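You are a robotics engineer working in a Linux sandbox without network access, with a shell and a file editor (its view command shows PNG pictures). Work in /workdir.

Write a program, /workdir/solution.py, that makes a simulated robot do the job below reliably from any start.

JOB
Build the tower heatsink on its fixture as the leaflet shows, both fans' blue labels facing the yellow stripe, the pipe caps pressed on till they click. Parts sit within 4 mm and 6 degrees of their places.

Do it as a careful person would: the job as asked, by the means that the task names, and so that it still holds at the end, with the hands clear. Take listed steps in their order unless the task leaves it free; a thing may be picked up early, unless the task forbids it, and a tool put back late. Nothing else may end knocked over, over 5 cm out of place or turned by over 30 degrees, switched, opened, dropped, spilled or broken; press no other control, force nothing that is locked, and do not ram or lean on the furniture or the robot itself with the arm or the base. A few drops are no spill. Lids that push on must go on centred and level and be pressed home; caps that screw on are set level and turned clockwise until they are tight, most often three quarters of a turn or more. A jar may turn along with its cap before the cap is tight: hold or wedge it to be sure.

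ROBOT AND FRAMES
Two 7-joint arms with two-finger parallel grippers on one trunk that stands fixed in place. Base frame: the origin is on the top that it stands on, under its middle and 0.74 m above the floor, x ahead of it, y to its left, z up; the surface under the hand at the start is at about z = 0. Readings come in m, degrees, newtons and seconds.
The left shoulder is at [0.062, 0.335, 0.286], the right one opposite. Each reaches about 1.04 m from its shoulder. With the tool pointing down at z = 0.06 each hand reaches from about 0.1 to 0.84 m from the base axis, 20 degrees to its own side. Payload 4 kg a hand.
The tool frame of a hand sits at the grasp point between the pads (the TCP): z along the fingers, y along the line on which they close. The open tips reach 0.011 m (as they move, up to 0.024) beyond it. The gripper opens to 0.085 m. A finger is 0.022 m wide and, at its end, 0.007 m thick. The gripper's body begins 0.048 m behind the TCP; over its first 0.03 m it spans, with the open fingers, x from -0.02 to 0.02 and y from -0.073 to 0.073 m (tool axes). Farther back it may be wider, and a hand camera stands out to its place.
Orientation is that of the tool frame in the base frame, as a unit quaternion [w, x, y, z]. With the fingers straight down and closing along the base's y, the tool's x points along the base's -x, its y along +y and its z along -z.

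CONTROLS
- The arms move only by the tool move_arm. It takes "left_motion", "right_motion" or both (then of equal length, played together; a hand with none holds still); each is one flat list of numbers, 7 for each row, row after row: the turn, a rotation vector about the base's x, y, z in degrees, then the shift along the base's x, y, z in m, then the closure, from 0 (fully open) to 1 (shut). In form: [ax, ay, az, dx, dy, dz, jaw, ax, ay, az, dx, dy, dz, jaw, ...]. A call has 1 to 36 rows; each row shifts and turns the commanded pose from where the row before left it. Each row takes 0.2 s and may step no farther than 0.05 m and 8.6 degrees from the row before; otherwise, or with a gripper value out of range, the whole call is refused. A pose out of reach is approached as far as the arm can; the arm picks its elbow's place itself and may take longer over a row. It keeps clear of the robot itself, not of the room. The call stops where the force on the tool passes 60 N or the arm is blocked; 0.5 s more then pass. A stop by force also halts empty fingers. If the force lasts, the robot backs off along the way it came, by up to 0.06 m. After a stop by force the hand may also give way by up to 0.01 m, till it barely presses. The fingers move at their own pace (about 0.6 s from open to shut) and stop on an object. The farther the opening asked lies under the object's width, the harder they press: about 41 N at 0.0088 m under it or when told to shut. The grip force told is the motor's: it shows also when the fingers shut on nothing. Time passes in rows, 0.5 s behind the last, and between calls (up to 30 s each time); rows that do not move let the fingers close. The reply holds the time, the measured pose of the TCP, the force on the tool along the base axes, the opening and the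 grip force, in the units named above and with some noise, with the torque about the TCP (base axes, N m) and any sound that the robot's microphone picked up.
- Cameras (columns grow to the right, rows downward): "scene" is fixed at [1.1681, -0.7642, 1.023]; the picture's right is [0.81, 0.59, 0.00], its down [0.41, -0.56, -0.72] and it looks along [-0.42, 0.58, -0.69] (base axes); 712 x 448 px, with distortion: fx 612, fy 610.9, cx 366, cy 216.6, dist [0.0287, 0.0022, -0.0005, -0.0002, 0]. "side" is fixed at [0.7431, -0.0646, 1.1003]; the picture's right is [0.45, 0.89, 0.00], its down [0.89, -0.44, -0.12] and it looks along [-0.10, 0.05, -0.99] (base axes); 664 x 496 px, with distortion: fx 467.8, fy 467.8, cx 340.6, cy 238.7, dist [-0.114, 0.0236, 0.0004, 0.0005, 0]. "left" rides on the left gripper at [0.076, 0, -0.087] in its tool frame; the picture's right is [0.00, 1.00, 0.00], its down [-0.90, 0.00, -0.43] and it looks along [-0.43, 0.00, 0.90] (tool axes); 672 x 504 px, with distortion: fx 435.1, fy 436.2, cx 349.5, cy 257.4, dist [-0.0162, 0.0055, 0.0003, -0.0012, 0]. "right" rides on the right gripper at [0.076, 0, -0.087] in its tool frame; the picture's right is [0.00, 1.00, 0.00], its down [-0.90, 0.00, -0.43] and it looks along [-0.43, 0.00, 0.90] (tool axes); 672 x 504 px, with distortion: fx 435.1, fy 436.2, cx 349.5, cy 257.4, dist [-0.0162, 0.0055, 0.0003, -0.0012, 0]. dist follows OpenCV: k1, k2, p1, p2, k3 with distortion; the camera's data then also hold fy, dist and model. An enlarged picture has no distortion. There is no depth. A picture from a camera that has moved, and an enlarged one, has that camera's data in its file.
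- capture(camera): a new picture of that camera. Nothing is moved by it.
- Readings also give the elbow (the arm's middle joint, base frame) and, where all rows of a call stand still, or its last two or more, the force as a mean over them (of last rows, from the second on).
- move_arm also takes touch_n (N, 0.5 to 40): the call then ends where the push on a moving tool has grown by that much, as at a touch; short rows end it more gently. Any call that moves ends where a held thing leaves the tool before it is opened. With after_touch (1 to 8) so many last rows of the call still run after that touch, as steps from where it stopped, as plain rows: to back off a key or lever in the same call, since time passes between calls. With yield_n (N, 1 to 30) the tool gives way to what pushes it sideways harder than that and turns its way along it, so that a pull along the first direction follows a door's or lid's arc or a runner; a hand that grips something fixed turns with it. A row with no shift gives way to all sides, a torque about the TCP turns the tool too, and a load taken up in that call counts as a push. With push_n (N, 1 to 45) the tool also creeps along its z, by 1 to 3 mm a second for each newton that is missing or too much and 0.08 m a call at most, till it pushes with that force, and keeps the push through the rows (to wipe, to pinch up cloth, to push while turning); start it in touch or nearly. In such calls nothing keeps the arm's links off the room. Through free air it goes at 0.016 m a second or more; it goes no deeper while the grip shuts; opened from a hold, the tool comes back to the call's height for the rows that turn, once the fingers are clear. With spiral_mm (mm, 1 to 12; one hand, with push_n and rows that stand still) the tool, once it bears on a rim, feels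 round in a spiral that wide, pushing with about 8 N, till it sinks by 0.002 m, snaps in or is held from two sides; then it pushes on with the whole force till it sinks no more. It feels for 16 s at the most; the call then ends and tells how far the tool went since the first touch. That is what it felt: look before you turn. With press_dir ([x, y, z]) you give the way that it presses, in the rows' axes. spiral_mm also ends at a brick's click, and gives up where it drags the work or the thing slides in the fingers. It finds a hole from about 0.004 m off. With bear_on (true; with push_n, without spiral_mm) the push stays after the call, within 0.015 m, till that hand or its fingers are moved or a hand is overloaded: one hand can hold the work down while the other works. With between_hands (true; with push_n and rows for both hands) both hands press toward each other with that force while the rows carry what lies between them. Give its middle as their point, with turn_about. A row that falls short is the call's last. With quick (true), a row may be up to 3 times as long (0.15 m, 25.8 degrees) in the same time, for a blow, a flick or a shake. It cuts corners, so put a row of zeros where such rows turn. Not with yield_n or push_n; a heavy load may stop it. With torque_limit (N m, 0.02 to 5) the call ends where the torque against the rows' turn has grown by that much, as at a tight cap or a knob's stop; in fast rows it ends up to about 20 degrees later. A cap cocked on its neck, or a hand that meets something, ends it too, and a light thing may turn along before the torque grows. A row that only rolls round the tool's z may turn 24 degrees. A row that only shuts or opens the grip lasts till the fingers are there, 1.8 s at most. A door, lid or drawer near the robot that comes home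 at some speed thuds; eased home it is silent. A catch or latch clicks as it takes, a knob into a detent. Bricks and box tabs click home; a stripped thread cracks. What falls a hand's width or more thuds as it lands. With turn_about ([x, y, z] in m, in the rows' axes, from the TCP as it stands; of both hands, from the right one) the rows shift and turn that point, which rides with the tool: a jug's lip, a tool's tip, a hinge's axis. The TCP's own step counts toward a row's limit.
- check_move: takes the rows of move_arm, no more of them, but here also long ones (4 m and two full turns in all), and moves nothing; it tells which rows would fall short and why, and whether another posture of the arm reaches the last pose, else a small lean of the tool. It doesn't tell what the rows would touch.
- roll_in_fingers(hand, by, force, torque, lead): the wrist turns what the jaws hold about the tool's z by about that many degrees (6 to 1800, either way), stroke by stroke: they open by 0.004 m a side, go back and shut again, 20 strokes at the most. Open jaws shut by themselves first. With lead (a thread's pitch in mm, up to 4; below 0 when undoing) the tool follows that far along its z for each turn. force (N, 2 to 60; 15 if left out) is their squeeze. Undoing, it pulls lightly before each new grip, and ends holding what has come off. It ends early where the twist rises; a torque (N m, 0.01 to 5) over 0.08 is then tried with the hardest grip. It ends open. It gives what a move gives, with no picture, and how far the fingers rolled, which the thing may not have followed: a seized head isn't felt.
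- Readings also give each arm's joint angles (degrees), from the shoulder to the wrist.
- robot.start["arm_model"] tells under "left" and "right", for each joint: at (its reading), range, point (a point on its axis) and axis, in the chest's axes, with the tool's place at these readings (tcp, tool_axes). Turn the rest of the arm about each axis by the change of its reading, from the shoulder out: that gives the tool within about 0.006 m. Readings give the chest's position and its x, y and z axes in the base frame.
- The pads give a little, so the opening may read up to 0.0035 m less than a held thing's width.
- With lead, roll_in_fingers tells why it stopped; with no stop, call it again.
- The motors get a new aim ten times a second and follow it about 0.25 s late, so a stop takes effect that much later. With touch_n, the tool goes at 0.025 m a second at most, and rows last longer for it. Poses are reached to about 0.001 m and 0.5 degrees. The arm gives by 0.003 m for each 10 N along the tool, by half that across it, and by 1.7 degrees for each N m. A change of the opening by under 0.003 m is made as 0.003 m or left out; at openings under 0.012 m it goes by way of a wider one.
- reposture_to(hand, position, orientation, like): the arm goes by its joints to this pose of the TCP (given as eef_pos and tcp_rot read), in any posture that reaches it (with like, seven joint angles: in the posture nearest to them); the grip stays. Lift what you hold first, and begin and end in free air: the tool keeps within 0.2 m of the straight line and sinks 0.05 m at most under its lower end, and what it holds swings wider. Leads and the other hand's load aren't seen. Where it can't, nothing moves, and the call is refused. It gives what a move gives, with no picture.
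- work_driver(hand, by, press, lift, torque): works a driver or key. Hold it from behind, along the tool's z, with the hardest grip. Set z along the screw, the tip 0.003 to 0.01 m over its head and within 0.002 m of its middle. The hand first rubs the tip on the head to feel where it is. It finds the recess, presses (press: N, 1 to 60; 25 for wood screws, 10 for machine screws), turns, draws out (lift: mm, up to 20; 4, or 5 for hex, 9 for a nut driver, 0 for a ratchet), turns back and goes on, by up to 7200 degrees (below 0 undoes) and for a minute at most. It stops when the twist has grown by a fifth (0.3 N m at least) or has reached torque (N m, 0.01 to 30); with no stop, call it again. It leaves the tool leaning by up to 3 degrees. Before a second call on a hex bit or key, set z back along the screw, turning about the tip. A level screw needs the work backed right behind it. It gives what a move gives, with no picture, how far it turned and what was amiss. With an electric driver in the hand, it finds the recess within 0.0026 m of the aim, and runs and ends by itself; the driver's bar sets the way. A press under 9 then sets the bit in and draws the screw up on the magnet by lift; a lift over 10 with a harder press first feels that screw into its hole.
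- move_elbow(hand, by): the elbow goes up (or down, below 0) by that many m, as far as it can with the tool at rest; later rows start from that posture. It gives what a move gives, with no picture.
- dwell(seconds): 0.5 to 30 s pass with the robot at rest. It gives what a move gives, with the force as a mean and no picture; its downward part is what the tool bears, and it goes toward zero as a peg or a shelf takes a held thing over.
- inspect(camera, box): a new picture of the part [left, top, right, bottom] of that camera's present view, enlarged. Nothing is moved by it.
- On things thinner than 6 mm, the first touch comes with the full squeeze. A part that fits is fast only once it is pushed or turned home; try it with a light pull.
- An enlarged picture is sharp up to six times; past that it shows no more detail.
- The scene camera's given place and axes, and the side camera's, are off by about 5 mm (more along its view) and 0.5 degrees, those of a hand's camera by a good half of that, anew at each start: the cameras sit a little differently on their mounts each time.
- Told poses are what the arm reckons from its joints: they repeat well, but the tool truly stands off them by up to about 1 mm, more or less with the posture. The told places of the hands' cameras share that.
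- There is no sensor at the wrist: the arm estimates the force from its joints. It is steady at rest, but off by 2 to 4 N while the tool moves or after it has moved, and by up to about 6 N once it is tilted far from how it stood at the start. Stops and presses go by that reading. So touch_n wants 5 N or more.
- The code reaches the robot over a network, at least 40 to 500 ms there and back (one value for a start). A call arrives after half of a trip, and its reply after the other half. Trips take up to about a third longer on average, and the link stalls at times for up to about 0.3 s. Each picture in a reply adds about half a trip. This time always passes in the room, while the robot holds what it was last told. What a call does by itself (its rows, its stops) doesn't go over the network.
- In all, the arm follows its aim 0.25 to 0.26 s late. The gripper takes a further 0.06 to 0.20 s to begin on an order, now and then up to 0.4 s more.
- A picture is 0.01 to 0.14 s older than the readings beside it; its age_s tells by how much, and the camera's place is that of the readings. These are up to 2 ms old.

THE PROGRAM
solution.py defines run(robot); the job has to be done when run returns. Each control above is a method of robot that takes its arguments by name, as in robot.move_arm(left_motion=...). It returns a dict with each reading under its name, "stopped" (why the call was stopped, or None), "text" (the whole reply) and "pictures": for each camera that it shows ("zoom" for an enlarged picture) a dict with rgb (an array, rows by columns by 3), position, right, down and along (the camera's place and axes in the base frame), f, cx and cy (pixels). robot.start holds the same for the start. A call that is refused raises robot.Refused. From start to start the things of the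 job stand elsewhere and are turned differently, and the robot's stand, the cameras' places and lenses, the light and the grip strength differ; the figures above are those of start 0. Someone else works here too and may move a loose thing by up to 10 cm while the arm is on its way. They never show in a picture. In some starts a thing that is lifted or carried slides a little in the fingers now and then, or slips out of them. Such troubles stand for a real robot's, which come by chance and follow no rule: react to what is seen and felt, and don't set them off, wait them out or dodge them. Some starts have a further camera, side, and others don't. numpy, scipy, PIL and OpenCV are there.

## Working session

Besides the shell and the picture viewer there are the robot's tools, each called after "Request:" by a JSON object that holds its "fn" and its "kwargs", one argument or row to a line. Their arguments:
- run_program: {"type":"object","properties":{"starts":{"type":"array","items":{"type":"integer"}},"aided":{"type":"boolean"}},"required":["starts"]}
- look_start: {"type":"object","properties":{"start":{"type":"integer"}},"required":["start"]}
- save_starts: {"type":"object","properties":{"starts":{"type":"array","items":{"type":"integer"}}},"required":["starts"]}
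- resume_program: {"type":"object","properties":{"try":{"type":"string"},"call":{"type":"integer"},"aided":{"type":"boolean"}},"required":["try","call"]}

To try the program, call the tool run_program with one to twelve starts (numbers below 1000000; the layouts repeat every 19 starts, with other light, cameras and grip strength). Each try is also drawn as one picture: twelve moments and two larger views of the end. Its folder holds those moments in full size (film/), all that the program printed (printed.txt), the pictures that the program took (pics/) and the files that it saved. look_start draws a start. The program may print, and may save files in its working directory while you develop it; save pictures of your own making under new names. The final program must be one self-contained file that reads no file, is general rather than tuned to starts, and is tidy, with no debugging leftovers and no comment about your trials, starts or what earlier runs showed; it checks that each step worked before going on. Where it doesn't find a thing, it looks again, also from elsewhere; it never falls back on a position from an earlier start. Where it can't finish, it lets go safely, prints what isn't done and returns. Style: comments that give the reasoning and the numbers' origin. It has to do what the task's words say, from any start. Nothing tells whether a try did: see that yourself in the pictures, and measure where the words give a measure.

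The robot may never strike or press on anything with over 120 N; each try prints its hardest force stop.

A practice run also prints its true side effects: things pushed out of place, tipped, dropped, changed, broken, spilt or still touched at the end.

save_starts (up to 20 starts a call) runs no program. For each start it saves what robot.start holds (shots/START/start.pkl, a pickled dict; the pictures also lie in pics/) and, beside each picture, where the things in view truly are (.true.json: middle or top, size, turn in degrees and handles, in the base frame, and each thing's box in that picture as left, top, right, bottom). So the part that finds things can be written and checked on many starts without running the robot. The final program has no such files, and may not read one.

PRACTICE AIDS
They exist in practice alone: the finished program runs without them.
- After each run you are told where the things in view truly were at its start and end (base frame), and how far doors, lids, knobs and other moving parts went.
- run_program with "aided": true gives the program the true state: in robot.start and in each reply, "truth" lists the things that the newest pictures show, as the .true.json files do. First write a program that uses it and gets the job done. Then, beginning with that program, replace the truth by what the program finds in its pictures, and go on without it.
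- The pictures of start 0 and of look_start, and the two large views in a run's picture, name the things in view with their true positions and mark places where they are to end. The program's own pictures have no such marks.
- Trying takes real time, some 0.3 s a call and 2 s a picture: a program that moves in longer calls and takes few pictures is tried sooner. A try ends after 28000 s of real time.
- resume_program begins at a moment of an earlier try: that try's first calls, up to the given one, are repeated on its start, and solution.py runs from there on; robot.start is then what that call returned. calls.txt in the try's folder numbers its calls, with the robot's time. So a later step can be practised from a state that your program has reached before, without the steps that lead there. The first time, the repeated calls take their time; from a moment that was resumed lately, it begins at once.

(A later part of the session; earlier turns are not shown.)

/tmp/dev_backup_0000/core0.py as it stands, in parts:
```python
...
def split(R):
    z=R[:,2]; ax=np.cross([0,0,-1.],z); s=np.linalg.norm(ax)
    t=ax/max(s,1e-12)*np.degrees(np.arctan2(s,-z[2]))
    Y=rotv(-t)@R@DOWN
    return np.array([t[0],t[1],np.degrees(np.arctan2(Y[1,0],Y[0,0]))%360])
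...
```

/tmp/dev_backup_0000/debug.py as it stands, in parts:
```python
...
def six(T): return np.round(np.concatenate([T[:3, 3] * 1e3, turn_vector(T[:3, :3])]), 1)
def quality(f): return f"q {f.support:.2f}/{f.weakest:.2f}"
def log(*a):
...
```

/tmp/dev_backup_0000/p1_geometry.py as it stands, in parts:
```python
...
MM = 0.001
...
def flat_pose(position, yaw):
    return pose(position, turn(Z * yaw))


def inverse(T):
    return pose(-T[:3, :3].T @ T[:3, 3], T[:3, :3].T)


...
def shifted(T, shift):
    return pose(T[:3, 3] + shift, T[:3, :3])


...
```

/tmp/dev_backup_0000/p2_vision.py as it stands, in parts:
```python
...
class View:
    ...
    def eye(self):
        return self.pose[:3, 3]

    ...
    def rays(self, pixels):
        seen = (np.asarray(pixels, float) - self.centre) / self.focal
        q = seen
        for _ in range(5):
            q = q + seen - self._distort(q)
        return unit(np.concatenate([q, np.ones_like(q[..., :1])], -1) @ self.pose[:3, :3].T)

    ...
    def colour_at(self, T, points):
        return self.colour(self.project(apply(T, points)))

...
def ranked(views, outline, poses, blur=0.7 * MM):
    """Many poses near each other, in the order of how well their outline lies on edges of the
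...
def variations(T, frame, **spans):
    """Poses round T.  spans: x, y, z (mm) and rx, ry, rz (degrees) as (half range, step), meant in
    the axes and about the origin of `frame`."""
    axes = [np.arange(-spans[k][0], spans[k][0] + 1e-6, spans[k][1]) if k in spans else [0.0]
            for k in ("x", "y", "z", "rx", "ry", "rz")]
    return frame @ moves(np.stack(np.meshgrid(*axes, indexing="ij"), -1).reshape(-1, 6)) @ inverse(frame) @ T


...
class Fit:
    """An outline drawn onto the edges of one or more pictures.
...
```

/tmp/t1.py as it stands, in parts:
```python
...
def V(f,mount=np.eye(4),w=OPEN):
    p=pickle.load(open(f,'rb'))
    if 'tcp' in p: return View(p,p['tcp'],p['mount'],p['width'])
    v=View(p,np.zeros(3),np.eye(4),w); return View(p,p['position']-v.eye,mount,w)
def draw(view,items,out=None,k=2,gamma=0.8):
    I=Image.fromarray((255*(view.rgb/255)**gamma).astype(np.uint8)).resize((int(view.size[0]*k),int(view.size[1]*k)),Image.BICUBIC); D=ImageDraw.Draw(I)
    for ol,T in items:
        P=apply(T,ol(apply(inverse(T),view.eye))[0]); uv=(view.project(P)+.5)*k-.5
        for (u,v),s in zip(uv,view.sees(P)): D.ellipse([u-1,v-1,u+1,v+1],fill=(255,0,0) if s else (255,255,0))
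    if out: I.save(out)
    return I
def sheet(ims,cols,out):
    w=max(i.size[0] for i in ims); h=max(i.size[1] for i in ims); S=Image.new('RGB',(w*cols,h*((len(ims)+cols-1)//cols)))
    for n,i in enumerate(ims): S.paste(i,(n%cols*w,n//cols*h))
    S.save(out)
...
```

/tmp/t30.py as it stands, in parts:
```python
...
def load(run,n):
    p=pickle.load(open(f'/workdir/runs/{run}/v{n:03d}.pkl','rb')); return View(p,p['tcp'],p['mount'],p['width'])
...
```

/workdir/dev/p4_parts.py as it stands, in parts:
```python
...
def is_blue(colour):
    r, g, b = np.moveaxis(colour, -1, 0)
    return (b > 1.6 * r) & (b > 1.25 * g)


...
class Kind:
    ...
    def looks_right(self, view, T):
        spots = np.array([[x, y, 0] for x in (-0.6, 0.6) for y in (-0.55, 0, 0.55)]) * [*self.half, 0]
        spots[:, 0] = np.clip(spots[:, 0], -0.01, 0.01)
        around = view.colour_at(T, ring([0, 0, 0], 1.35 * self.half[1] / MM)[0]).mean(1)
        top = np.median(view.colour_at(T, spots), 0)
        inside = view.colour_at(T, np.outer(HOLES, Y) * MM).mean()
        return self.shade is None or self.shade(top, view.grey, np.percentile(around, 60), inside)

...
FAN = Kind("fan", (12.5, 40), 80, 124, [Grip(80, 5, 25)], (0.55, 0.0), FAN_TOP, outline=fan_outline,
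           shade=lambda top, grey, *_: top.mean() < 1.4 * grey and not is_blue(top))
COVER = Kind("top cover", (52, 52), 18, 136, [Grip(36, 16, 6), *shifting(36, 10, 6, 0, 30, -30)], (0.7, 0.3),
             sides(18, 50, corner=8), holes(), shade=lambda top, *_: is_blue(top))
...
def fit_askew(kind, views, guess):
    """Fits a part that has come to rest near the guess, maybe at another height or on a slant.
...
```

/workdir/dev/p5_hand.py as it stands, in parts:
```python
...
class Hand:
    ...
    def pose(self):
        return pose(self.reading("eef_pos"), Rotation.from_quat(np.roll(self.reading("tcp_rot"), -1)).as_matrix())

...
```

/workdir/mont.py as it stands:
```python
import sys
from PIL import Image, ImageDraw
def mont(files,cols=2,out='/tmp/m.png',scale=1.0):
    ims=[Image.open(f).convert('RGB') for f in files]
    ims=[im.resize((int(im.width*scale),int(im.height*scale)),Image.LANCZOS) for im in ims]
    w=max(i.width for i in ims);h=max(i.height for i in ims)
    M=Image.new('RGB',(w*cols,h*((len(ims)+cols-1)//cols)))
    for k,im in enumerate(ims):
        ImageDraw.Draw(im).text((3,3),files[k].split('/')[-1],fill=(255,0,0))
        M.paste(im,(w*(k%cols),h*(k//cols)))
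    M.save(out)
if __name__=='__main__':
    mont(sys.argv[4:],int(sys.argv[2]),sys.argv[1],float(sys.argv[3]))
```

View /tmp/m.png

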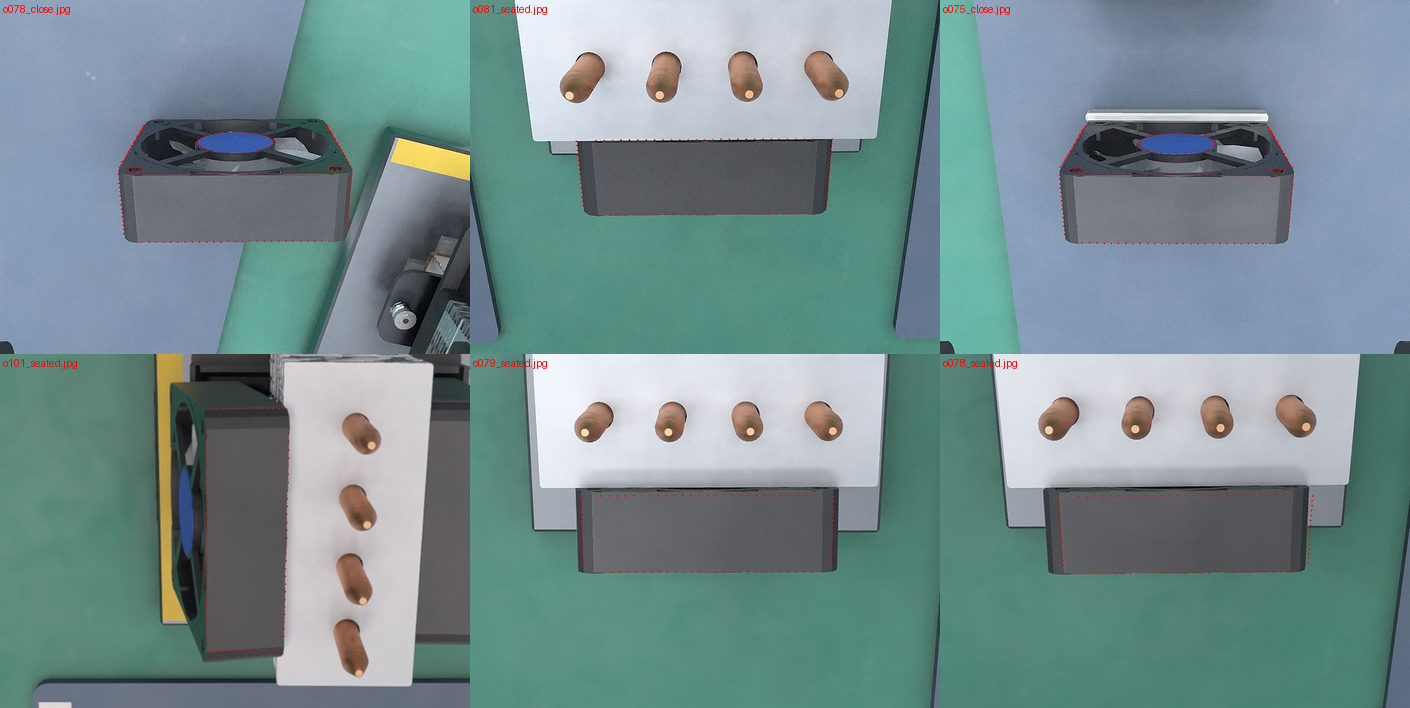

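```bash
cd /workdir && cat /tmp/off.py /tmp/t1.py; grep -n "#125\|#146\|#169" runs/075_start111/log.txt | cut -c1-150; sed -n "$(grep -n '#125' runs/075_start111/log.txt | cut -d: -f1),+6p" runs/075_start111/log.txt | cut -c1-220; cd runs; python3 ../mont.py /tmp/m.png 3 0.6 075_start111/o125_askew.jpg 075_start111/o146_askew.jpg 075_start111/o169_askew.jpg 075_start115/film/*11*.png 075_start112/film/*11*.png; ls 075_start115/film
```

```text
exec(''.join(open(f).read() for f in sorted(__import__('glob').glob('/workdir/dev/p[5-6]_*.py'))) if 0 else '')
exec(open('/tmp/t1.py').read())
exec(''.join(open(f).read() for f in sorted(glob.glob('/workdir/dev/p[5-6]_*.py'))))
import json
def pic(run,name,mount=np.eye(4),w=OPEN):
    p=json.load(open(f'/workdir/runs/{run}/pics/{name}.json')); p['rgb']=np.asarray(Image.open(f'/workdir/runs/{run}/pics/{name}.png').convert('RGB'))
    v=View(p,np.zeros(3),np.eye(4),w); return View(p,np.array(p['position'])-v.eye,mount,w)
def names(run): return sorted((f.split('/')[-1][:-5] for f in glob.glob(f'/workdir/runs/{run}/pics/*.json')),key=lambda f:int(f.split('_')[0]))
def cal(run):
    N=names(run)[4:]; fx=find_fixture(pic(run,N[0])); out={}
    for hand,ns in (('left',N[1:7]),('right',N[7:13])):
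        S=[(v,find_sockets(v,fx)) for v in (pic(run,n) for n in ns)]
        m,fx,e=calibrate([s for s in S if s[1] is not None],fx); out[hand]=(m,fx); print(hand,six(m),six(fx),e)
    return out
def fake(c,done,hand='right'):
    j=Job.__new__(Job); j.active=hand; j.tower={hand:c[hand][1]}; j.done=done; return j
import pickle,sys,time,glob,os
exec(''.join(open(f).read() for f in sorted(glob.glob('/workdir/dev/p[1-4]_*.py'))))
from PIL import Image, ImageDraw
np.set_printoptions(suppress=True,precision=2,linewidth=160)
def V(f,mount=np.eye(4),w=OPEN):
    p=pickle.load(open(f,'rb'))
    if 'tcp' in p: return View(p,p['tcp'],p['mount'],p['width'])
    v=View(p,np.zeros(3),np.eye(4),w); return View(p,p['position']-v.eye,mount,w)
def draw(view,items,out=None,k=2,gamma=0.8):
    I=Image.fromarray((255*(view.rgb/255)**gamma).astype(np.uint8)).resize((int(view.size[0]*k),int(view.size[1]*k)),Image.BICUBIC); D=ImageDraw.Draw(I)
    for ol,T in items:
        P=apply(T,ol(apply(inverse(T),view.eye))[0]); uv=(view.project(P)+.5)*k-.5
        for (u,v),s in zip(uv,view.sees(P)): D.ellipse([u-1,v-1,u+1,v+1],fill=(255,0,0) if s else (255,255,0))
    if out: I.save(out)
    return I
def sheet(ims,cols,out):
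    w=max(i.size[0] for i in ims); h=max(i.size[1] for i in ims); S=Image.new('RGB',(w*cols,h*((len(ims)+cols-1)//cols)))
    for n,i in enumerate(ims): S.paste(i,(n%cols*w,n//cols*h))
    S.save(out)
def P6(T): return np.concatenate([T[:3,3]*1e3,turn_vector(T[:3,:3])])
STARTS=[16,1,3,8,12,15]
LOG=[]
def log(*a): LOG.append(a)
six=lambda T: np.round(P6(T),1)
quality=lambda f: f"{f.support:.2f}/{f.weakest:.2f}"
602:askew top cover False [355.6 -53.8  23.8  -0.   -0.    0.1] 3 [353.3 -50.5  18.    0.    0.4  -0.1] q 1.00/1.00 #125
685:askew top cover False [355.1 -45.2  23.8   0.   -0.    0.4] 3 [353.5 -50.5  18.2   0.1  -0.1  -0.2] q 1.00/1.00 #146
809:askew top cover False [357.3 -46.7  23.7   0.   -0.    0.8] 3 [352.9 -49.9  18.4  -0.1   0.2   0. ] q 1.00/1.00 #169
askew top cover False [355.6 -53.8  23.8  -0.   -0.    0.1] 3 [353.3 -50.5  18.    0.    0.4  -0.1] q 1.00/1.00 #125
survey top cover [52. 52.] [ 493.6 -114.8   18.1    0.    -0.    -2.4] q 0.35/0.25
survey top cover [52. 52.] [ 507.4 -115.4   18.     0.     0.     2.4] q 0.36/0.22
survey top cover [52. 52.] [ 497.2 -117.4   18.2    0.    -0.    -0.2] q 0.33/0.14
survey top cover [52. 52.] [ 616.4 -379.6   18.1   -0.    -0.    90. ] q 0.28/0.08
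survey top cover [52. 52.] [ 528.1 -122.    29.6   -0.     0.    -0.2] q 0.43/0.17
survey top cover [52. 52.] [ 495.4 -122.1   29.9   -0.     0.    -0.1] q 0.38/0.21
00_0s.png
01_51s.png
02_108s.png
03_156s.png
04_225s.png
05_360s.png
06_503s.png
07_779s.png
08_915s.png
09_1076s.png
10_1332s.png
11_1527s.png
```

```bash
cd /workdir && cat dev/p2_vision.py | sed -n 1,339p
```

```text
# ------------------------------------------------------------------ pictures

class View:
    """A picture of a hand's camera, taken with the TCP at `tcp`.  `mount` corrects where the camera
    sits on the hand; `width` is the gripper's opening, which tells what the fingers hide."""

    def __init__(self, picture, tcp, mount, width):
        # The camera's axes come with one more decimal than the tool's quaternion.
        axes = np.stack([picture["right"], picture["down"], picture["along"]], 1)
        self.tool = pose(tcp, Rotation.from_matrix(axes).as_matrix() @ CAMERA[:3, :3].T)
        self.pose = self.tool @ CAMERA @ mount
        self.width = width
        self.rgb = np.asarray(picture["rgb"], np.float32)
        self.grey = np.median(self.rgb)
        self.size = np.array(self.rgb.shape[1::-1])
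        self.focal = np.array([picture["f"], picture.get("fy", picture["f"])])
        self.centre = np.array([picture["cx"], picture["cy"]])
        self.dist = picture.get("dist")

    @property
    def eye(self):
        return self.pose[:3, 3]

    def _distort(self, q):
        if self.dist is None:
            return q
        k1, k2, p1, p2, k3 = self.dist
        x, y = q[..., 0], q[..., 1]
        r2 = np.minimum(x * x + y * y, 4.0)
        gain = 1 + r2 * (k1 + r2 * (k2 + r2 * k3))
        return np.stack([x * gain + 2 * p1 * x * y + p2 * (r2 + 2 * x * x),
                         y * gain + p1 * (r2 + 2 * y * y) + 2 * p2 * x * y], -1)

    def project(self, points):
        local = (points - self.eye) @ self.pose[:3, :3]
        return self._distort(local[..., :2] / np.maximum(local[..., 2:], 1e-3)) * self.focal + self.centre

    def rays(self, pixels):
        seen = (np.asarray(pixels, float) - self.centre) / self.focal
        q = seen
        for _ in range(5):
            q = q + seen - self._distort(q)
        return unit(np.concatenate([q, np.ones_like(q[..., :1])], -1) @ self.pose[:3, :3].T)

    def at_height(self, pixels, z):
        rays = self.rays(pixels)
        return self.eye + rays * ((z - self.eye[2]) / rays[..., 2:])

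    def pixel_size(self, points):
        return np.maximum((points - self.eye) @ self.pose[:3, 2], 1e-3) / self.focal[0]

    def sees(self, points):
        """Which points lie in the picture and not behind this hand's fingers."""
        pixels = self.project(points)
        free = np.all((pixels > 2) & (pixels < self.size - 3), -1)
        to_tool = inverse(self.tool)
        eye = apply(to_tool, self.eye)
        way = apply(to_tool, points) - eye + 1e-9
        for low, high in finger_boxes(self.width):
            a, b = (low - eye) / way, (high - eye) / way
            enter, leave = np.minimum(a, b).max(-1), np.maximum(a, b).min(-1)
            free &= ~((enter < leave) & (enter < 0.995))
        return free

    def colour(self, pixels):
        where = [pixels[..., 1], pixels[..., 0]]
        return np.stack([ndimage.map_coordinates(self.rgb[..., c], where, order=1, mode="nearest")
                         for c in range(3)], -1)

    def colour_at(self, T, points):
        return self.colour(self.project(apply(T, points)))

    def only_copper(self):
        """The picture with copper light and all else black.  Nothing else on the bench is redder than
        grey, so the reddest of what is not plainly copper tells the camera's colour cast."""
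        red, green, blue = np.moveaxis(ndimage.gaussian_filter(self.rgb, (1, 1, 0)) + 10, -1, 0)
        cast = max(1.0, np.percentile((red / green)[red < 1.28 * green], 90))
        redness = red / cast - green - 0.2 * np.maximum(green - blue, 0)        # the last term drops the yellow stripe
        redness = ndimage.grey_closing(redness, int(0.006 * self.focal[0] / self.eye[2]) | 1)      # fills highlights
        view = copy.copy(self)
        view.rgb = np.repeat(np.clip(6 * redness, 0, 100)[..., None], 3, -1)
        return view

    def plan(self, z, step):
        """The picture as a map of the level plane at height z: points, colours, what is in sight."""
        corners = self.at_height(self.size * np.array([[0, 0], [0, 1], [1, 0], [1, 1]]), z)[:, :2]
        low = np.maximum(corners.min(0), self.eye[:2] - 0.45)
        high = np.minimum(corners.max(0), self.eye[:2] + 0.45)
        xs, ys = np.meshgrid(*[np.arange(a, b, step) for a, b in zip(low, high)], indexing="ij")
        points = np.stack([xs, ys, np.full_like(xs, z)], -1)
        return points, self.colour(self.project(points)), self.sees(points)


def edge_field(image, blur):
    """Edges as complex numbers: the angle is twice that of the gradient (counted from the first
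    image axis), so light-dark and dark-light are alike; the size runs up to 1 for any clear edge,
    so that black parts count as much as shiny ones."""
    a = ndimage.gaussian_filter(image, (blur, blur, 0), order=(1, 0, 0)) * blur
    b = ndimage.gaussian_filter(image, (blur, blur, 0), order=(0, 1, 0)) * blur
    power = (a * a + b * b).sum(-1)
    floor = max(4 * np.median(power), 0.02 * np.percentile(power, 90), 2.0)
    field = ((a + 1j * b) ** 2).sum(-1) / (power + floor)
    return field * np.sqrt((power + 1e-6) / (ndimage.maximum_filter(power, 2 * int(1.5 * blur) + 1) + 1e-6))


def image_normals(view, points, tangents):
    pixels = view.project(points)
    along = unit(view.project(points + 1e-4 * tangents) - pixels)
    return pixels, along[..., ::-1] * [1, -1]


def scan(view, outline, z, yaws, least, step=1.25 * MM):
    """Level poses at height z, best first, at which the outline lies on edges of the picture."""
    points, image, seen = view.plan(z, step)
    field = edge_field(image, 1.0) * ndimage.binary_erosion(seen, iterations=2)
    model, tangents, _ = outline(np.array([0, 0, 1.0]))
    model, tangents = (v[np.abs(model[:, 2]) < 1.5 * MM] for v in (model, tangents))
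    size = [fft.next_fast_len(n + int(0.12 / step)) for n in seen.shape]
    spectrum = fft.fft2(field.astype(np.complex64), size)
    best, best_yaw = np.full(seen.shape, -1.0), np.zeros(seen.shape)
    for yaw in yaws:
        R = turn(Z * yaw)
        cells, t = np.round((model @ R.T)[:, :2] / step).astype(int), tangents @ R.T
        stamp = np.zeros(size, np.complex64)
        np.add.at(stamp, tuple(cells.T), -(t[:, 0] + 1j * t[:, 1]) ** 2 / len(t))
        score = fft.ifft2(spectrum * np.conj(fft.fft2(stamp))).real[:seen.shape[0], :seen.shape[1]]
        best_yaw[score > best] = yaw
        best = np.maximum(best, score)
    peaks = np.argwhere((best == ndimage.maximum_filter(best, 11)) & (best > least))
    peaks = sorted(map(tuple, peaks), key=lambda cell: -best[cell])
    return [flat_pose(points[cell], best_yaw[cell]) for cell in peaks]


def ranked(views, outline, poses, blur=0.7 * MM):
    """Many poses near each other, in the order of how well their outline lies on edges of the
    pictures.  Each line counts alike, as it is the short ones that fix a long part lengthwise."""
    middle = len(poses) // 2
    scores = 1e-6 * (np.arange(len(poses)) == middle)
    for view in views:
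        model, tangents, line = outline(apply(inverse(poses[middle]), view.eye))
        placed = apply(poses[middle], model)
        keep = np.flatnonzero(view.sees(placed))
        if len(keep) < 8:
            continue
        keep = keep[::1 + len(keep) // 160]
        model, tangents, line = model[keep], tangents[keep], line[keep]
        weight = 1 / np.maximum(np.bincount(line)[line], 5)
        field = edge_field(view.rgb, max(1.0, blur / np.median(view.pixel_size(placed))))
        for first in range(0, len(poses), 2000):
            chunk = poses[first:first + 2000]
            turned = chunk[:, :3, :3].transpose(0, 2, 1)
            pixels, normals = image_normals(view, model @ turned + chunk[:, None, :3, 3], tangents @ turned)
            cells = np.clip(np.round(pixels).astype(int), 0, view.size - 1)
            wanted = (normals[..., 1] - 1j * normals[..., 0]) ** 2
            scores[first:first + 2000] += (field[cells[..., 1], cells[..., 0]] * wanted).real @ weight
    return poses[np.argsort(-scores)]


def moves(rows):
    """Poses from rows of x, y, z (mm) and turns about them (degrees)."""
    poses = np.tile(np.eye(4), (len(rows), 1, 1))
    poses[:, :3, :3], poses[:, :3, 3] = turn(rows[:, 3:]), rows[:, :3] * MM
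    return poses


def variations(T, frame, **spans):
    """Poses round T.  spans: x, y, z (mm) and rx, ry, rz (degrees) as (half range, step), meant in
    the axes and about the origin of `frame`."""
    axes = [np.arange(-spans[k][0], spans[k][0] + 1e-6, spans[k][1]) if k in spans else [0.0]
            for k in ("x", "y", "z", "rx", "ry", "rz")]
    return frame @ moves(np.stack(np.meshgrid(*axes, indexing="ij"), -1).reshape(-1, 6)) @ inverse(frame) @ T


def home_in(views, outline, guess, stray):
    """A search in all six freedoms, too many for a grid: poses are strewn round the guess, then ever
    closer round the best ones, while the pictures are blurred less and less."""
    chance, best = np.random.default_rng(0), guess[None]
    for share, blur in ((1, 2.5), (0.4, 2.0), (0.25, 1.4), (0.12, 1.0), (0.06, 0.7)):
        poses = best[np.arange(3000) % len(best)] @ moves(chance.normal(size=(3000, 6)) * stray * share)
        poses[1500] = best[0]
        best = ranked(views, outline, poses, blur * MM)[:40]
    return best[0]


def nearest_edges(view, points, tangents, reach):
    """Looks across each model edge, up to `reach` to both sides, for the edge in the picture.
    Gives where it is (pixels), the direction across it, whether there is a clear one, and on which
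    side the picture is burnt out white (1, -1 or 0)."""
    pixels, normals = image_normals(view, points, tangents)
    span = np.maximum(reach / view.pixel_size(points), 2.0)[:, None]
    offsets = np.arange(-np.ceil(span.max()) - 3, np.ceil(span.max()) + 3.1, 0.5)
    line = pixels[:, None] + offsets[:, None] * normals[:, None]
    sideways = (normals[:, ::-1] * [1, -1])[:, None]
    profile = sum(view.colour(line + k * sideways) for k in (-1, 0, 1)) / 3
    white = (profile.mean(-1) > 240).astype(float)
    # Blur acts on the light, not on its gamma-coded value; left coded, bright faces seem too large.
    light = (profile / 255) ** 2.2
    profile = 255 / 2.2 * light / (light.mean((1, 2), keepdims=True) + 1e-4) ** (1.2 / 2.2)
    slope = np.linalg.norm(ndimage.gaussian_filter1d(profile, 1.6, axis=1, order=1), axis=-1) * 2
    peak = (slope >= np.roll(slope, 1, 1)) & (slope >= np.roll(slope, -1, 1)) & (np.abs(offsets) <= span)
    merit = peak * np.sqrt(slope) * (1 - 0.6 * (offsets / span) ** 2)
    at, rows = np.clip(merit.argmax(1), 1, len(offsets) - 2), np.arange(len(points))
    before, top, after = slope[rows, at - 1], slope[rows, at], slope[rows, at + 1]
    fine = np.clip(0.5 * (after - before) / np.maximum(2 * top - before - after, 1e-6), -1, 1)
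    clear = (merit.max(1) > 0) & (top > 3.0)        # grain alone gives slopes of 1 to 2 grey levels a pixel
    burnt = white[rows, np.minimum(at + 6, len(offsets) - 1)] - white[rows, np.maximum(at - 6, 0)]
    return pixels + (offsets[at] + 0.5 * fine)[:, None] * normals, normals, clear, burnt


class Fit:
    """An outline drawn onto the edges of one or more pictures.

    slack: how far the pose may stray from the guess (standard deviations: x, y, z in mm, then turns
    about them in degrees), in the axes of `frame`; 0 holds that freedom fixed.
    Results: pose; glare, by how many pixels faces that are burnt out white seem too large; support,
    the share of the outline in sight that lies on edges, each line or ring counting alike; weakest,
    the same for the second worst line alone (a part of another length, or one that is mistaken by a
    hole, misses at two lines at least)."""

    def __init__(self, views, outline, guess, slack, frame=None, reaches=(2.0, 1.0, 0.5)):
        self.views, self.outline, self.pose = views, outline, guess
        self.support = self.weakest = self.glare = 0.0
        frame = pose(guess[:3, 3]) if frame is None else frame
        for reach in reaches:
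            if not self._match(reach * MM):
                return
            self._solve(guess, frame, np.asarray(slack, float), reach)
        if self._match(reaches[-1] * MM):
            hit = self.clear & (np.abs(self._errors(self.pose, self.glare)) < self.limit)
            shares = sorted(hit[self.line == n].mean() for n in set(self.line) if np.sum(self.line == n) > 3)
            if len(shares) >= 2 * len(views):
                self.support, self.weakest = np.mean(shares), shares[2 * len(views) - 1]

    def _match(self, reach):
        self.matches, marks = [], []
        for number, view in enumerate(self.views):
            model, tangents, line = self.outline(apply(inverse(self.pose), view.eye))
            seen = view.sees(apply(self.pose, model))
            if seen.sum() < 8:
                return False
            points = apply(self.pose, model[seen])
            pixels, normals, clear, burnt = nearest_edges(view, points, tangents[seen] @ self.pose[:3, :3].T, reach)
            self.matches.append((view, model[seen], pixels, normals, burnt))
            limit = np.maximum(0.6 * reach, 0.9 * view.pixel_size(points)) / MM
            marks.append((line[seen] + 100 * number, clear, limit))
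        self.line, self.clear, self.limit = map(np.concatenate, zip(*marks))
        return True

    def _errors(self, T, glare):
        """How far each point lies from its edge, in mm at the part's distance."""
        errors = []
        for view, model, pixels, normals, burnt in self.matches:
            points = apply(T, model)
            across = ((view.project(points) - pixels) * normals).sum(-1) - glare * burnt
            errors.append(across * view.pixel_size(points) / MM)
        return np.concatenate(errors)

    def _solve(self, guess, frame, slack, reach):
        def unknowns(v):
            return frame @ pose(v[:3] * MM, turn(v[3:6])) @ inverse(frame) @ guess, v[6]

        so_far = inverse(frame) @ self.pose @ inverse(guess) @ frame
        v = np.concatenate([so_far[:3, 3] / MM, turn_vector(so_far[:3, :3]), [self.glare]])
        slack = np.append(slack, 1.0)       # glare is about as wide as the lens's blur, a pixel or two
        free = np.flatnonzero(slack)
        noise = 0.5         # mm a point: far more than its scatter, since neighbours share their errors
        for _ in range(5):
            e = self._errors(*unknowns(v))
            J = np.stack([(self._errors(*unknowns(v + 0.01 * np.eye(7)[k])) - e) / 0.01 for k in free], 1)
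            weight = self.clear / (1 + (e / (0.25 * reach)) ** 2) ** 2 / noise ** 2
            v[free] -= np.linalg.solve(J.T @ (J * weight[:, None]) + np.diag(slack[free] ** -2),
                                       J.T @ (weight * e) + v[free] / slack[free] ** 2)
            v[6] = np.clip(v[6], 0, 2)
        self.pose, self.glare = unknowns(v)


# ------------------------------------------------------------------ outlines
# An outline gives, for an eye in the part's frame, points on its visible edges, their tangents and
# the number of the line that each belongs to.  The helpers' arguments are in mm.

def segment(a, b, spacing=2.5):
    a, b = np.array(a, float), np.array(b, float)
    shares = np.linspace(0, 1, max(2, int(np.linalg.norm(b - a) / spacing) + 1))[:, None]
    return (a + shares * (b - a)) * MM, np.tile(unit(b - a), (len(shares), 1))


def ring(centre, radius, count=24):
    angle = np.arange(count) * 2 * np.pi / count
    outward = np.stack([np.cos(angle), np.sin(angle), 0 * angle], 1)
    return (np.array(centre) + radius * outward) * MM, np.cross(Z, outward)


def sides(half_x, half_y, z=0.0, corner=1.5):
    """The four straight sides of a level rectangle, without its corners."""
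    x, y = half_x - corner, half_y - corner
    return ([segment([s * half_x, -y, z], [s * half_x, y, z]) for s in (-1, 1)]
            + [segment([-x, s * half_y, z], [x, s * half_y, z]) for s in (-1, 1)])


def joined(pieces):
    points, tangents = zip(*pieces)
    return np.concatenate(points), np.concatenate(tangents), np.repeat(range(len(points)), [len(p) for p in points])


def fixed_outline(pieces):
    edges = joined(pieces)
    return lambda eye: edges


def laid(outline, upright):
    """The outline in another frame, in which the part's own frame has the pose `upright`."""
    def edges(eye):
        points, tangents, line = outline(apply(inverse(upright), eye))
        return apply(upright, points), tangents @ upright[:3, :3].T, line
    return edges


def flanks(eye, low, high, spacing=2.5):
    """The two lines along which the eye grazes a cylinder or cone on the z axis; low and high are
    its ends as (z, radius)."""
    eye = eye / MM
    away, bearing = np.hypot(eye[0], eye[1]), np.arctan2(eye[1], eye[0])
    at_eye = low[1] + (high[1] - low[1]) * (eye[2] - low[0]) / (high[0] - low[0])
    if abs(at_eye) >= away:
        return []
    lines = []
    for angle in bearing + np.array([-1, 1]) * np.arccos(at_eye / away):
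        outward = np.array([np.cos(angle), np.sin(angle), 0])
        lines.append(segment(low[1] * outward + low[0] * Z, high[1] * outward + high[0] * Z, spacing))
    return lines


def arc(eye, z, radius, toward, count=24):
    """The half of a rim that is turned toward the eye (toward = 1) or away from it (-1)."""
    points, tangents = ring([0, 0, z], radius, count)
    keep = toward * (unit(points[:, :2]) @ unit(eye[:2] + 1e-9)) > 0.2
    return points[keep], tangents[keep]
```

View /tmp/m.png

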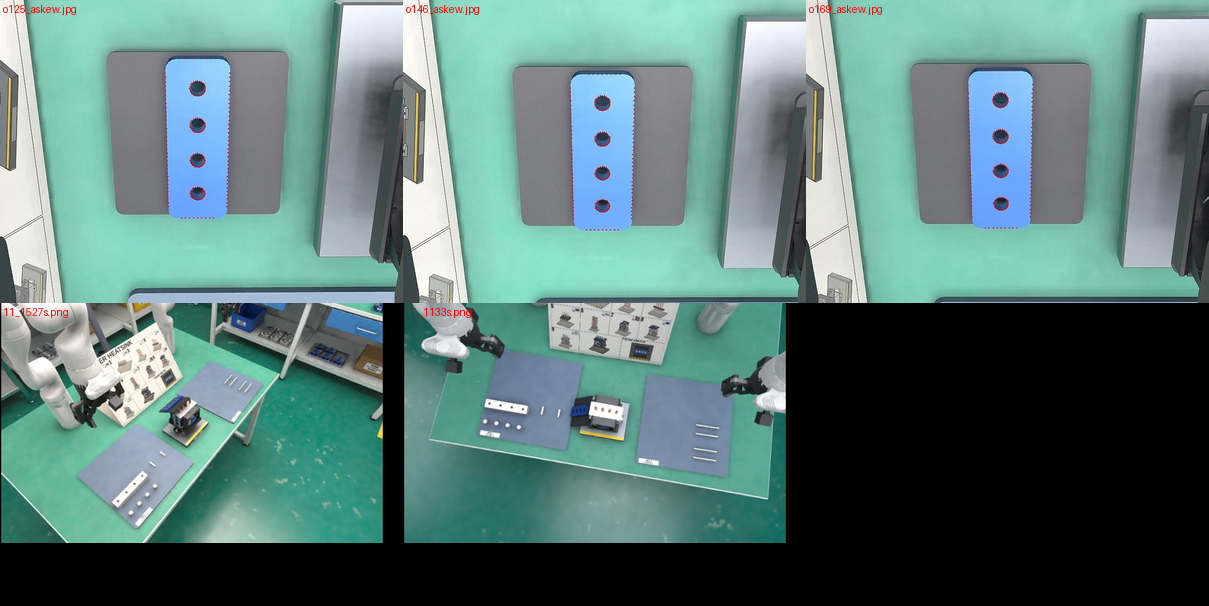

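```bash
cd /workdir && cat > /tmp/a.py <<'E'
exec(open('/tmp/off.py').read())
d='/workdir/runs/075_start111/'
T=pose(np.array([353.3,-50.5,18])*MM)
for n in (123,124,125,144,145,146,167,168,169):
    v=V(d+f'v{n:03d}.pkl')
    spots = np.array([[x, y, 0] for x in (-0.6, 0.6) for y in (-0.55, 0, 0.55)]) * [*COVER.half, 0]
    spots[:, 0] = np.clip(spots[:, 0], -0.01, 0.01)
    print(n,v.eye, np.median(v.colour_at(T,spots),0), v.grey, COVER.looks_right(v,T))
E
python3 /tmp/a.py
```

```text
123 [0.35 0.07 0.32] [100.84 171.46 254.87] 133.0 True
124 [ 0.48 -0.05  0.32] [139.44 207.23 254.99] 156.0 False
125 [ 0.36 -0.18  0.32] [188.37 254.   254.63] 161.0 False
144 [0.35 0.08 0.32] [102.28 175.04 254.55] 138.0 True
145 [ 0.48 -0.04  0.32] [132.46 195.8  254.89] 146.0 True
146 [ 0.36 -0.17  0.32] [184.44 246.95 254.84] 154.0 False
167 [0.36 0.08 0.32] [ 91.82 158.43 254.53] 125.0 True
168 [ 0.48 -0.05  0.32] [143.51 211.35 254.64] 153.0 False
169 [ 0.36 -0.17  0.32] [193.12 254.01 253.83] 160.0 False
```

```bash
cd /workdir && cat > /tmp/a.py <<'E'
exec(open('/tmp/off.py').read())
import re
from multiprocessing import Pool
C=[]
for f in sorted(glob.glob('/workdir/runs/*/log.txt')):
    d=os.path.dirname(f)
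    if int(d.split('/')[-1][:3])<30 or not os.path.exists(d+'/state.pkl'): continue
    S=pickle.load(open(d+'/state.pkl','rb')); place=None; hand='left'
    for l in open(f):
        if l.startswith('      mv'): hand={'l':'left','r':'right'}[l.split()[1]]
        m=re.match(r'---- fan \[(-?\d+)',l)
        if m: place=int(m.group(1))
        m=re.match(r'seated fan (.*) q (\S+) #(\d+)',l)
        if m and place and os.path.exists(d+f'/v{int(m.group(3)):03d}.pkl'):
            C.append((d,int(m.group(3)),np.array(S[-1]['tower'][hand])@pose([place*MM,0,FAN.seat]),m.group(2)))
def one(c):
    d,n,seat,q=c; v=V(d+f'/v{n:03d}.pkl'); ol=FAN.rim_outline
    g=ranked([v],ol,variations(seat,seat,x=(3,0.75),y=(3,0.75)))[0]; a=Fit([v],ol,g,[2,2,1.5,1,1,2])
    up=shifted(seat,Z*0.012)
    g=ranked([v],ol,variations(up,up,x=(6,0.75),y=(4.5,0.75)))[0]; b=Fit([v],ol,g,[2,2,1.5,1,1,2])
    return d.split('/')[-1],n,six(inverse(seat)@a.pose)[:3],round(a.support,2),six(inverse(seat)@b.pose)[:3],round(b.support,2)
with Pool(2) as p: R=p.map(one,C)
print(len(R))
for r in R:
    if r[5]>r[3]-0.1 or r[3]<0.7: print(*r)
print(np.percentile([r[3] for r in R],[0,5,10,25,50]))
E
time python3 /tmp/a.py
```

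```text
130
034_start11 148 [-0.2 -0.9 -1.6] 0.97 [ 4.9 -4.1 13.7] 0.89
044_start116 75 [-0.2 -0.1 -0.2] 0.8 [ 6.2 -4.4 13.4] 0.85
044_start118 75 [ 0.2  0.  -0.3] 0.81 [ 6.2 -4.3 13.7] 0.83
047_start123 145 [-0.3 -0.  -0.3] 0.74 [ 5.7  4.3 13.3] 0.83
047_start130 70 [-0.5  0.2 -0.1] 0.38 [ 2.3  4.2 12.1] 0.38
047_start130 71 [-0.9  0.3  0. ] 0.32 [ 1.8 -0.2 11.9] 0.3
047_start130 72 [-0.5 -3.6 -0.1] 0.27 [-1.   5.3 11.7] 0.66
047_start130 110 [ 0.3  0.3 -0.1] 0.82 [ 6.7  4.3 13.5] 0.8
047_start134 93 [ 0.3  0.7 -0.4] 0.84 [ 3.8 -1.7 12.1] 0.76
055_start135 98 [0.2 3.1 0.9] 0.66 [ 5.4 -3.  11.9] 0.62
055_start140 76 [-0.9 -0.1 -0.2] 0.72 [ 5.7  4.2 13.9] 0.83
055_start143 76 [ 0.1  0.1 -0.1] 0.71 [ 4.2 -2.1 11. ] 0.83
055_start145 84 [-0.6 -0.3 -0.5] 0.69 [ 5.1 -4.5 12.7] 0.71
055_start146 82 [-0.7  0.2 -0.6] 0.74 [ 6.1  4.6 13.6] 0.81
065_start103 120 [-0.4  0.  -0.5] 0.85 [ 5.3  4.2 13.2] 0.78
065_start107 102 [ 0.6 -0.4 -0.4] 0.8 [ 5.2  3.5 11.5] 0.75
065_start108 70 [-0.3 -0.3 -0. ] 0.33 [ 2.7 -0.9 11.8] 0.32
065_start108 71 [ 0.1  3.1 -0. ] 0.38 [ 2.9  0.8 12. ] 0.34
065_start108 72 [ 0.1 -2.2 -0.3] 0.37 [-0.4  5.8 12.5] 0.68
065_start108 176 [-0.7 -0.2 -0.9] 0.73 [ 5.4 -2.8 11.9] 0.64
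075_start111 99 [ 1.6  1.8 -0. ] 0.31 [-1.  -0.2 12.2] 0.57
075_start111 100 [1.5 1.6 0.1] 0.33 [-1.1 -0.1 11.9] 0.68
075_start111 103 [1.3 1.6 0.1] 0.34 [-1.2 -0.2 12.1] 0.65
075_start112 86 [-0.2 -0.4  0.1] 0.75 [ 5.7  4.  14. ] 0.82
075_start113 98 [-0.1 -2.7 -0.1] 0.77 [ 3.4 -4.1 11.3] 0.75
075_start114 83 [ 1.2 -2.2 -0. ] 0.4 [ 4.1  1.6 11.8] 0.46
075_start114 84 [ 1.2  3.2 -0.1] 0.37 [ 4.   1.  11.9] 0.32
075_start114 85 [ 1.2 -3.1 -0.3] 0.39 [ 0.6 -2.8 12.4] 0.46
075_start114 143 [-0.6  0.7  0.1] 0.43 [ 4.   2.  12.1] 0.43
075_start114 144 [-0.8  1.4 -0. ] 0.33 [ 3.1  0.8 11.8] 0.47
075_start114 145 [-0.1 -2.1  0.1] 0.29 [ 0.  -1.6 11.6] 0.47
075_start115 70 [ 0.3 -1.3  0.1] 0.37 [ 3.1  4.6 12. ] 0.33
075_start115 71 [-0.1  0.9  0. ] 0.32 [ 2.7 -0.8 11.9] 0.32
075_start115 72 [ 0.4 -2.  -0.1] 0.37 [-0.2 -4.9 12.2] 0.49
075_start117 127 [ 0.9  0.3 -0.2] 0.67 [ 5.4 -2.  11. ] 0.7
075_start118 78 [-0.5 -3.4  0.1] 0.53 [ 3.6 -0.4 11.8] 0.83
075_start118 79 [-0.4 -0.6 -0.1] 0.75 [ 3.5 -0.5 11.6] 0.92
075_start118 80 [ 0.5 -1.9  0.1] 0.5 [ 4.8 -0.3 12. ] 0.7
075_start118 81 [-0.4 -0.4 -0.1] 0.75 [ 3.5 -0.3 11.5] 0.89
[0.27 0.33 0.38 0.75 0.81]
real	0m15.730s
user	0m24.870s
sys	0m1.625s
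```

```bash
cd /workdir && grep -v "      mv" runs/075_start115/log.txt | sed -n '/---- top cover/,$p' | cut -c1-150 | grep -v survey| head -24; grep -v "      mv" runs/075_start112/log.txt | sed -n '/---- top cover/,$p' | cut -c1-150 | grep -v survey | head -24; ls runs/075_start115/v1[4-9]*.pkl | tr '\n' ' '
```

```text
---- top cover [0, 0, 0] 1386.7
close top cover [ 410.6 -399.2   23.7   -0.    -0.     0.1] q 1.00/1.00 #149
close top cover [ 410.5 -399.4   23.8   -0.1   -0.     0.1] q 1.00/1.00 #150
DROP top cover 0.85 from [ 410.5 -399.4   23.8] at [499.9 -49.  217. ] 
TROUBLE dropped on purpose [499.9 -49.  217.  127.  127.4   0.2]
seated top cover [ 1.7  3.3 -0.   0.  -0.  -1.3] q 0.47/0.00 #151
seated top cover [ 3.1  0.1 -0.2  0.   0.  -0.1] q 0.47/0.12 #152
seated top cover [ 2.   3.  -0.2  0.2  0.  -1.3] q 0.59/0.33 #153
sift top cover [52. 52.] [ 515.5 -121.    29.9    0.     0.     0.2] [ 513.3 -119.2   43.5  -32.3   -2.9   -4. ] q 0.44/0.17 #156
sift top cover [52. 52.] [ 428.5 -103.1   24.     0.     0.   179.4] [430.  -90.4  31.6  11.9  -0.9 178.3] q 0.33/0.00 #159
sift top cover [52. 52.] [ 430.8 -100.5   36.     0.    -0.   178.7] [ 430.9 -103.7   39.5   -0.5    9.8  179.3] q 0.37/0.00 #160
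sift top cover [52. 52.] [ 504.5 -113.3   18.3    0.    -0.     0.2] [ 499.1 -118.4   55.1    1.2   -2.4   -0.1] q 0.32/0.03 #162
sift top cover [52. 52.] [482.9  -6.7  17.6   0.    0.    0.3] [475.4 -14.5  37.4  -6.5  -1.4   0.7] q 0.33/0.04 #166
sift top cover [52. 52.] [475.9 -17.3  29.9  -0.    0.    0.2] [481.4 -23.7  23.1  -9.5   6.4  -0.6] q 0.35/0.12 #167
FAILED no loose top cover was found that could be taken
---- top cover [0, 0, 0] 933.9
close top cover [ 410.1 -349.9   24.4   -0.    -0.1   -0.1] q 1.00/1.00 #88
close top cover [ 409.9 -350.1   24.5    0.    -0.1   -0.1] q 1.00/1.00 #89
DROP top cover 0.63 from [ 409.9 -350.1   24.5] at [498.5  -4.9 230.1] 
TROUBLE dropped on purpose [498.5  -4.9 230.1 127.3 127.1  -0.4]
seated top cover [-2.5 -2.5  0.1 -0.   0.  -0.7] q 0.47/0.00 #90
seated top cover [ 0.3  1.1 -0.3 -0.   0.  -0.7] q 0.75/1.00 #91
seated top cover [-2.7  4.1 -0.3  0.1  0.  -0.7] q 0.75/1.00 #92
sift top cover [52. 52.] [ 496.8 -121.    23.8   -0.    -0.     1.3] [ 496.4 -108.9   43.7    2.    -0.3    0.9] q 0.30/0.00 #95
sift top cover [52. 52.] [495.9 -60.   36.2   0.    0.    0.9] [495.9 -84.2  39.2   9.3  -2.9   0.5] q 0.30/0.08 #96
sift top cover [52. 52.] [488.8 -79.2  23.9  -0.    0.   13. ] [487.2 -85.1   3.2 -29.9   5.9  12.8] q 0.30/0.08 #98
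sift top cover [52. 52.] [511.5 -65.4  24.   -0.    0.  163.7] [507.5 -83.6  16.2 -17.9   7.8 161.8] q 0.30/0.12 #101
sift top cover [52. 52.] [507.9 -69.   35.9   0.   -0.  163.6] [506.5 -70.   40.  -37.8  20.  156.8] q 0.33/0.09 #102
sift top cover [52. 52.] [497.9 -93.4  24.1  -0.   -0.  176.9] [497.  -87.   47.6  -0.3 -31.  175.3] q 0.71/0.67 #104
sift top cover [52. 52.] [ 496.9 -102.6   35.9   -0.    -0.   175.9] [ 496.4  -90.2   51.4  -10.7   28.8 -177.3] q 0.69/0.50 #105
askew top cover False [497.9 -93.4  24.1  -0.   -0.  176.9] 3 [ 495.   -83.2   38.2   -9.1   34.6 -173.1] q 0.22/0.03 #108
askew top cover False [ 496.9 -102.6   35.9   -0.    -0.   175.9] 3 [496.8 -90.6  48.9 -12.1 -38.1 172. ] q 0.22/0.05 #111
sift top cover [52. 52.] [507.6  80.4  18.3  -0.    0.    0.8] [492.2  76.9   2.9  -8.1  -7.1   1.5] q 0.34/0.00 #113
sift top cover [52. 52.] [475.7  33.2  29.8  -0.    0.    0.4] [482.7  30.9   7.7  12.9  -0.3   0. ] q 0.41/0.08 #115
FAILED no loose top cover was found that could be taken
runs/075_start115/v140.pkl runs/075_start115/v141.pkl runs/075_start115/v142.pkl runs/075_start115/v143.pkl runs/075_start115/v144.pkl runs/075_start115/v145.pkl runs/075_start115/v146.pkl runs/075_start115/v147.pkl runs/075_start115/v148.pkl runs/075_start115/v149.pkl runs/075_start115/v150.pkl runs/075_start115/v151.pkl runs/075_start115/v152.pkl runs/075_start115/v153.pkl runs/075_start115/v154.pkl runs/075_start115/v155.pkl runs/075_start115/v156.pkl runs/075_start115/v157.pkl runs/075_start115/v158.pkl runs/075_start115/v159.pkl runs/075_start115/v160.pkl runs/075_start115/v161.pkl runs/075_start115/v162.pkl runs/075_start115/v163.pkl runs/075_start115/v164.pkl runs/075_start115/v165.pkl runs/075_start115/v166.pkl runs/075_start115/v167.pkl 
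```

```bash
cd /workdir && cat > /tmp/a.py <<'E'
exec(open('/tmp/off.py').read())
def tilt(T): return round(np.degrees(np.arccos(T[2,2])),1)
def blue_mid(v):
    m=ndimage.binary_opening(is_blue(v.rgb)&(v.rgb[...,2]>1.9*v.rgb[...,0]),iterations=2); L,n=ndimage.label(m)
    k=1+np.argmax(np.bincount(L.ravel())[1:]); return v.rays(np.array(ndimage.center_of_mass(L==k))[::-1])
ims=[]
for run,ns,seen in (('075_start112',(106,107,108),flat_pose(np.array([497.9,-93.4,24.1])*MM,176.9)),('075_start115',(151,152,153),flat_pose(np.array([460,-65,160])*MM,0))):
    vs=[V(f'/workdir/runs/{run}/v{n:03d}.pkl') for n in ns]
    A=sum(np.eye(3)-np.outer(r,r) for r in map(blue_mid,vs)); b=sum((np.eye(3)-np.outer(blue_mid(v),blue_mid(v)))@v.eye for v in vs); p=np.linalg.solve(A,b); print('blue',p/MM)
    for name,g in (('seen',seen),('blue',pose(p,seen[:3,:3]))):
      for stray in ((7,7,12,8,12,4),(10,10,20,20,20,6),(6,6,6,30,30,10)):
        COVER.stray=np.array(stray); t=time.time(); f=fit_askew(COVER,vs,g); print(run,name,stray,six(f.pose),tilt(f.pose),quality(f),round(time.time()-t,1))
    ims+=[draw(v,[(COVER.outline,f.pose)],k=0.7) for v in vs]
sheet(ims,3,'/tmp/m.png')
E
time python3 /tmp/a.py
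```

```text
blue [495.34 -84.62  53.49]
075_start112 seen (7, 7, 12, 8, 12, 4) [497.4 -82.5  38.8  -0.  -28.8 175.6] 18.6 0.20/0.03 3.7
075_start112 seen (10, 10, 20, 20, 20, 6) [ 496.2  -92.6   54.5    0.2   78.1 -162.2] 51.4 1.00/1.00 4.4
075_start112 seen (6, 6, 6, 30, 30, 10) [ 496.3 -106.3   37.2    0.2   78.1 -162.2] 51.4 0.59/0.00 3.5
075_start112 blue (7, 7, 12, 8, 12, 4) [496.9 -84.3  38.3 -16.  -43.3 168.8] 30.5 0.25/0.04 3.8
075_start112 blue (10, 10, 20, 20, 20, 6) [ 496.2  -92.6   54.5    0.2   78.1 -162.2] 51.4 1.00/1.00 2.6
075_start112 blue (6, 6, 6, 30, 30, 10) [ 496.2  -92.6   54.5    0.1   78.1 -162.2] 51.4 1.00/1.00 2.9
blue [452.61 -66.18 144.98]
075_start115 seen (7, 7, 12, 8, 12, 4) [451.3 -66.2 156.2  -0.4 -35.6  -1.3] 35.6 1.00/1.00 2.6
075_start115 seen (10, 10, 20, 20, 20, 6) [451.3 -66.2 156.2  -0.4 -35.6  -1.3] 35.6 1.00/1.00 2.5
075_start115 seen (6, 6, 6, 30, 30, 10) [451.3 -66.2 156.2  -0.4 -35.6  -1.3] 35.6 1.00/1.00 3.6
075_start115 blue (7, 7, 12, 8, 12, 4) [451.3 -66.2 156.2  -0.4 -35.6  -1.3] 35.6 1.00/1.00 2.3
075_start115 blue (10, 10, 20, 20, 20, 6) [451.3 -66.2 156.2  -0.4 -35.6  -1.3] 35.6 1.00/1.00 2.5
075_start115 blue (6, 6, 6, 30, 30, 10) [451.3 -66.2 156.2  -0.4 -35.6  -1.3] 35.6 1.00/1.00 2.7
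real	0m39.166s
user	0m27.235s
sys	0m0.679s
```

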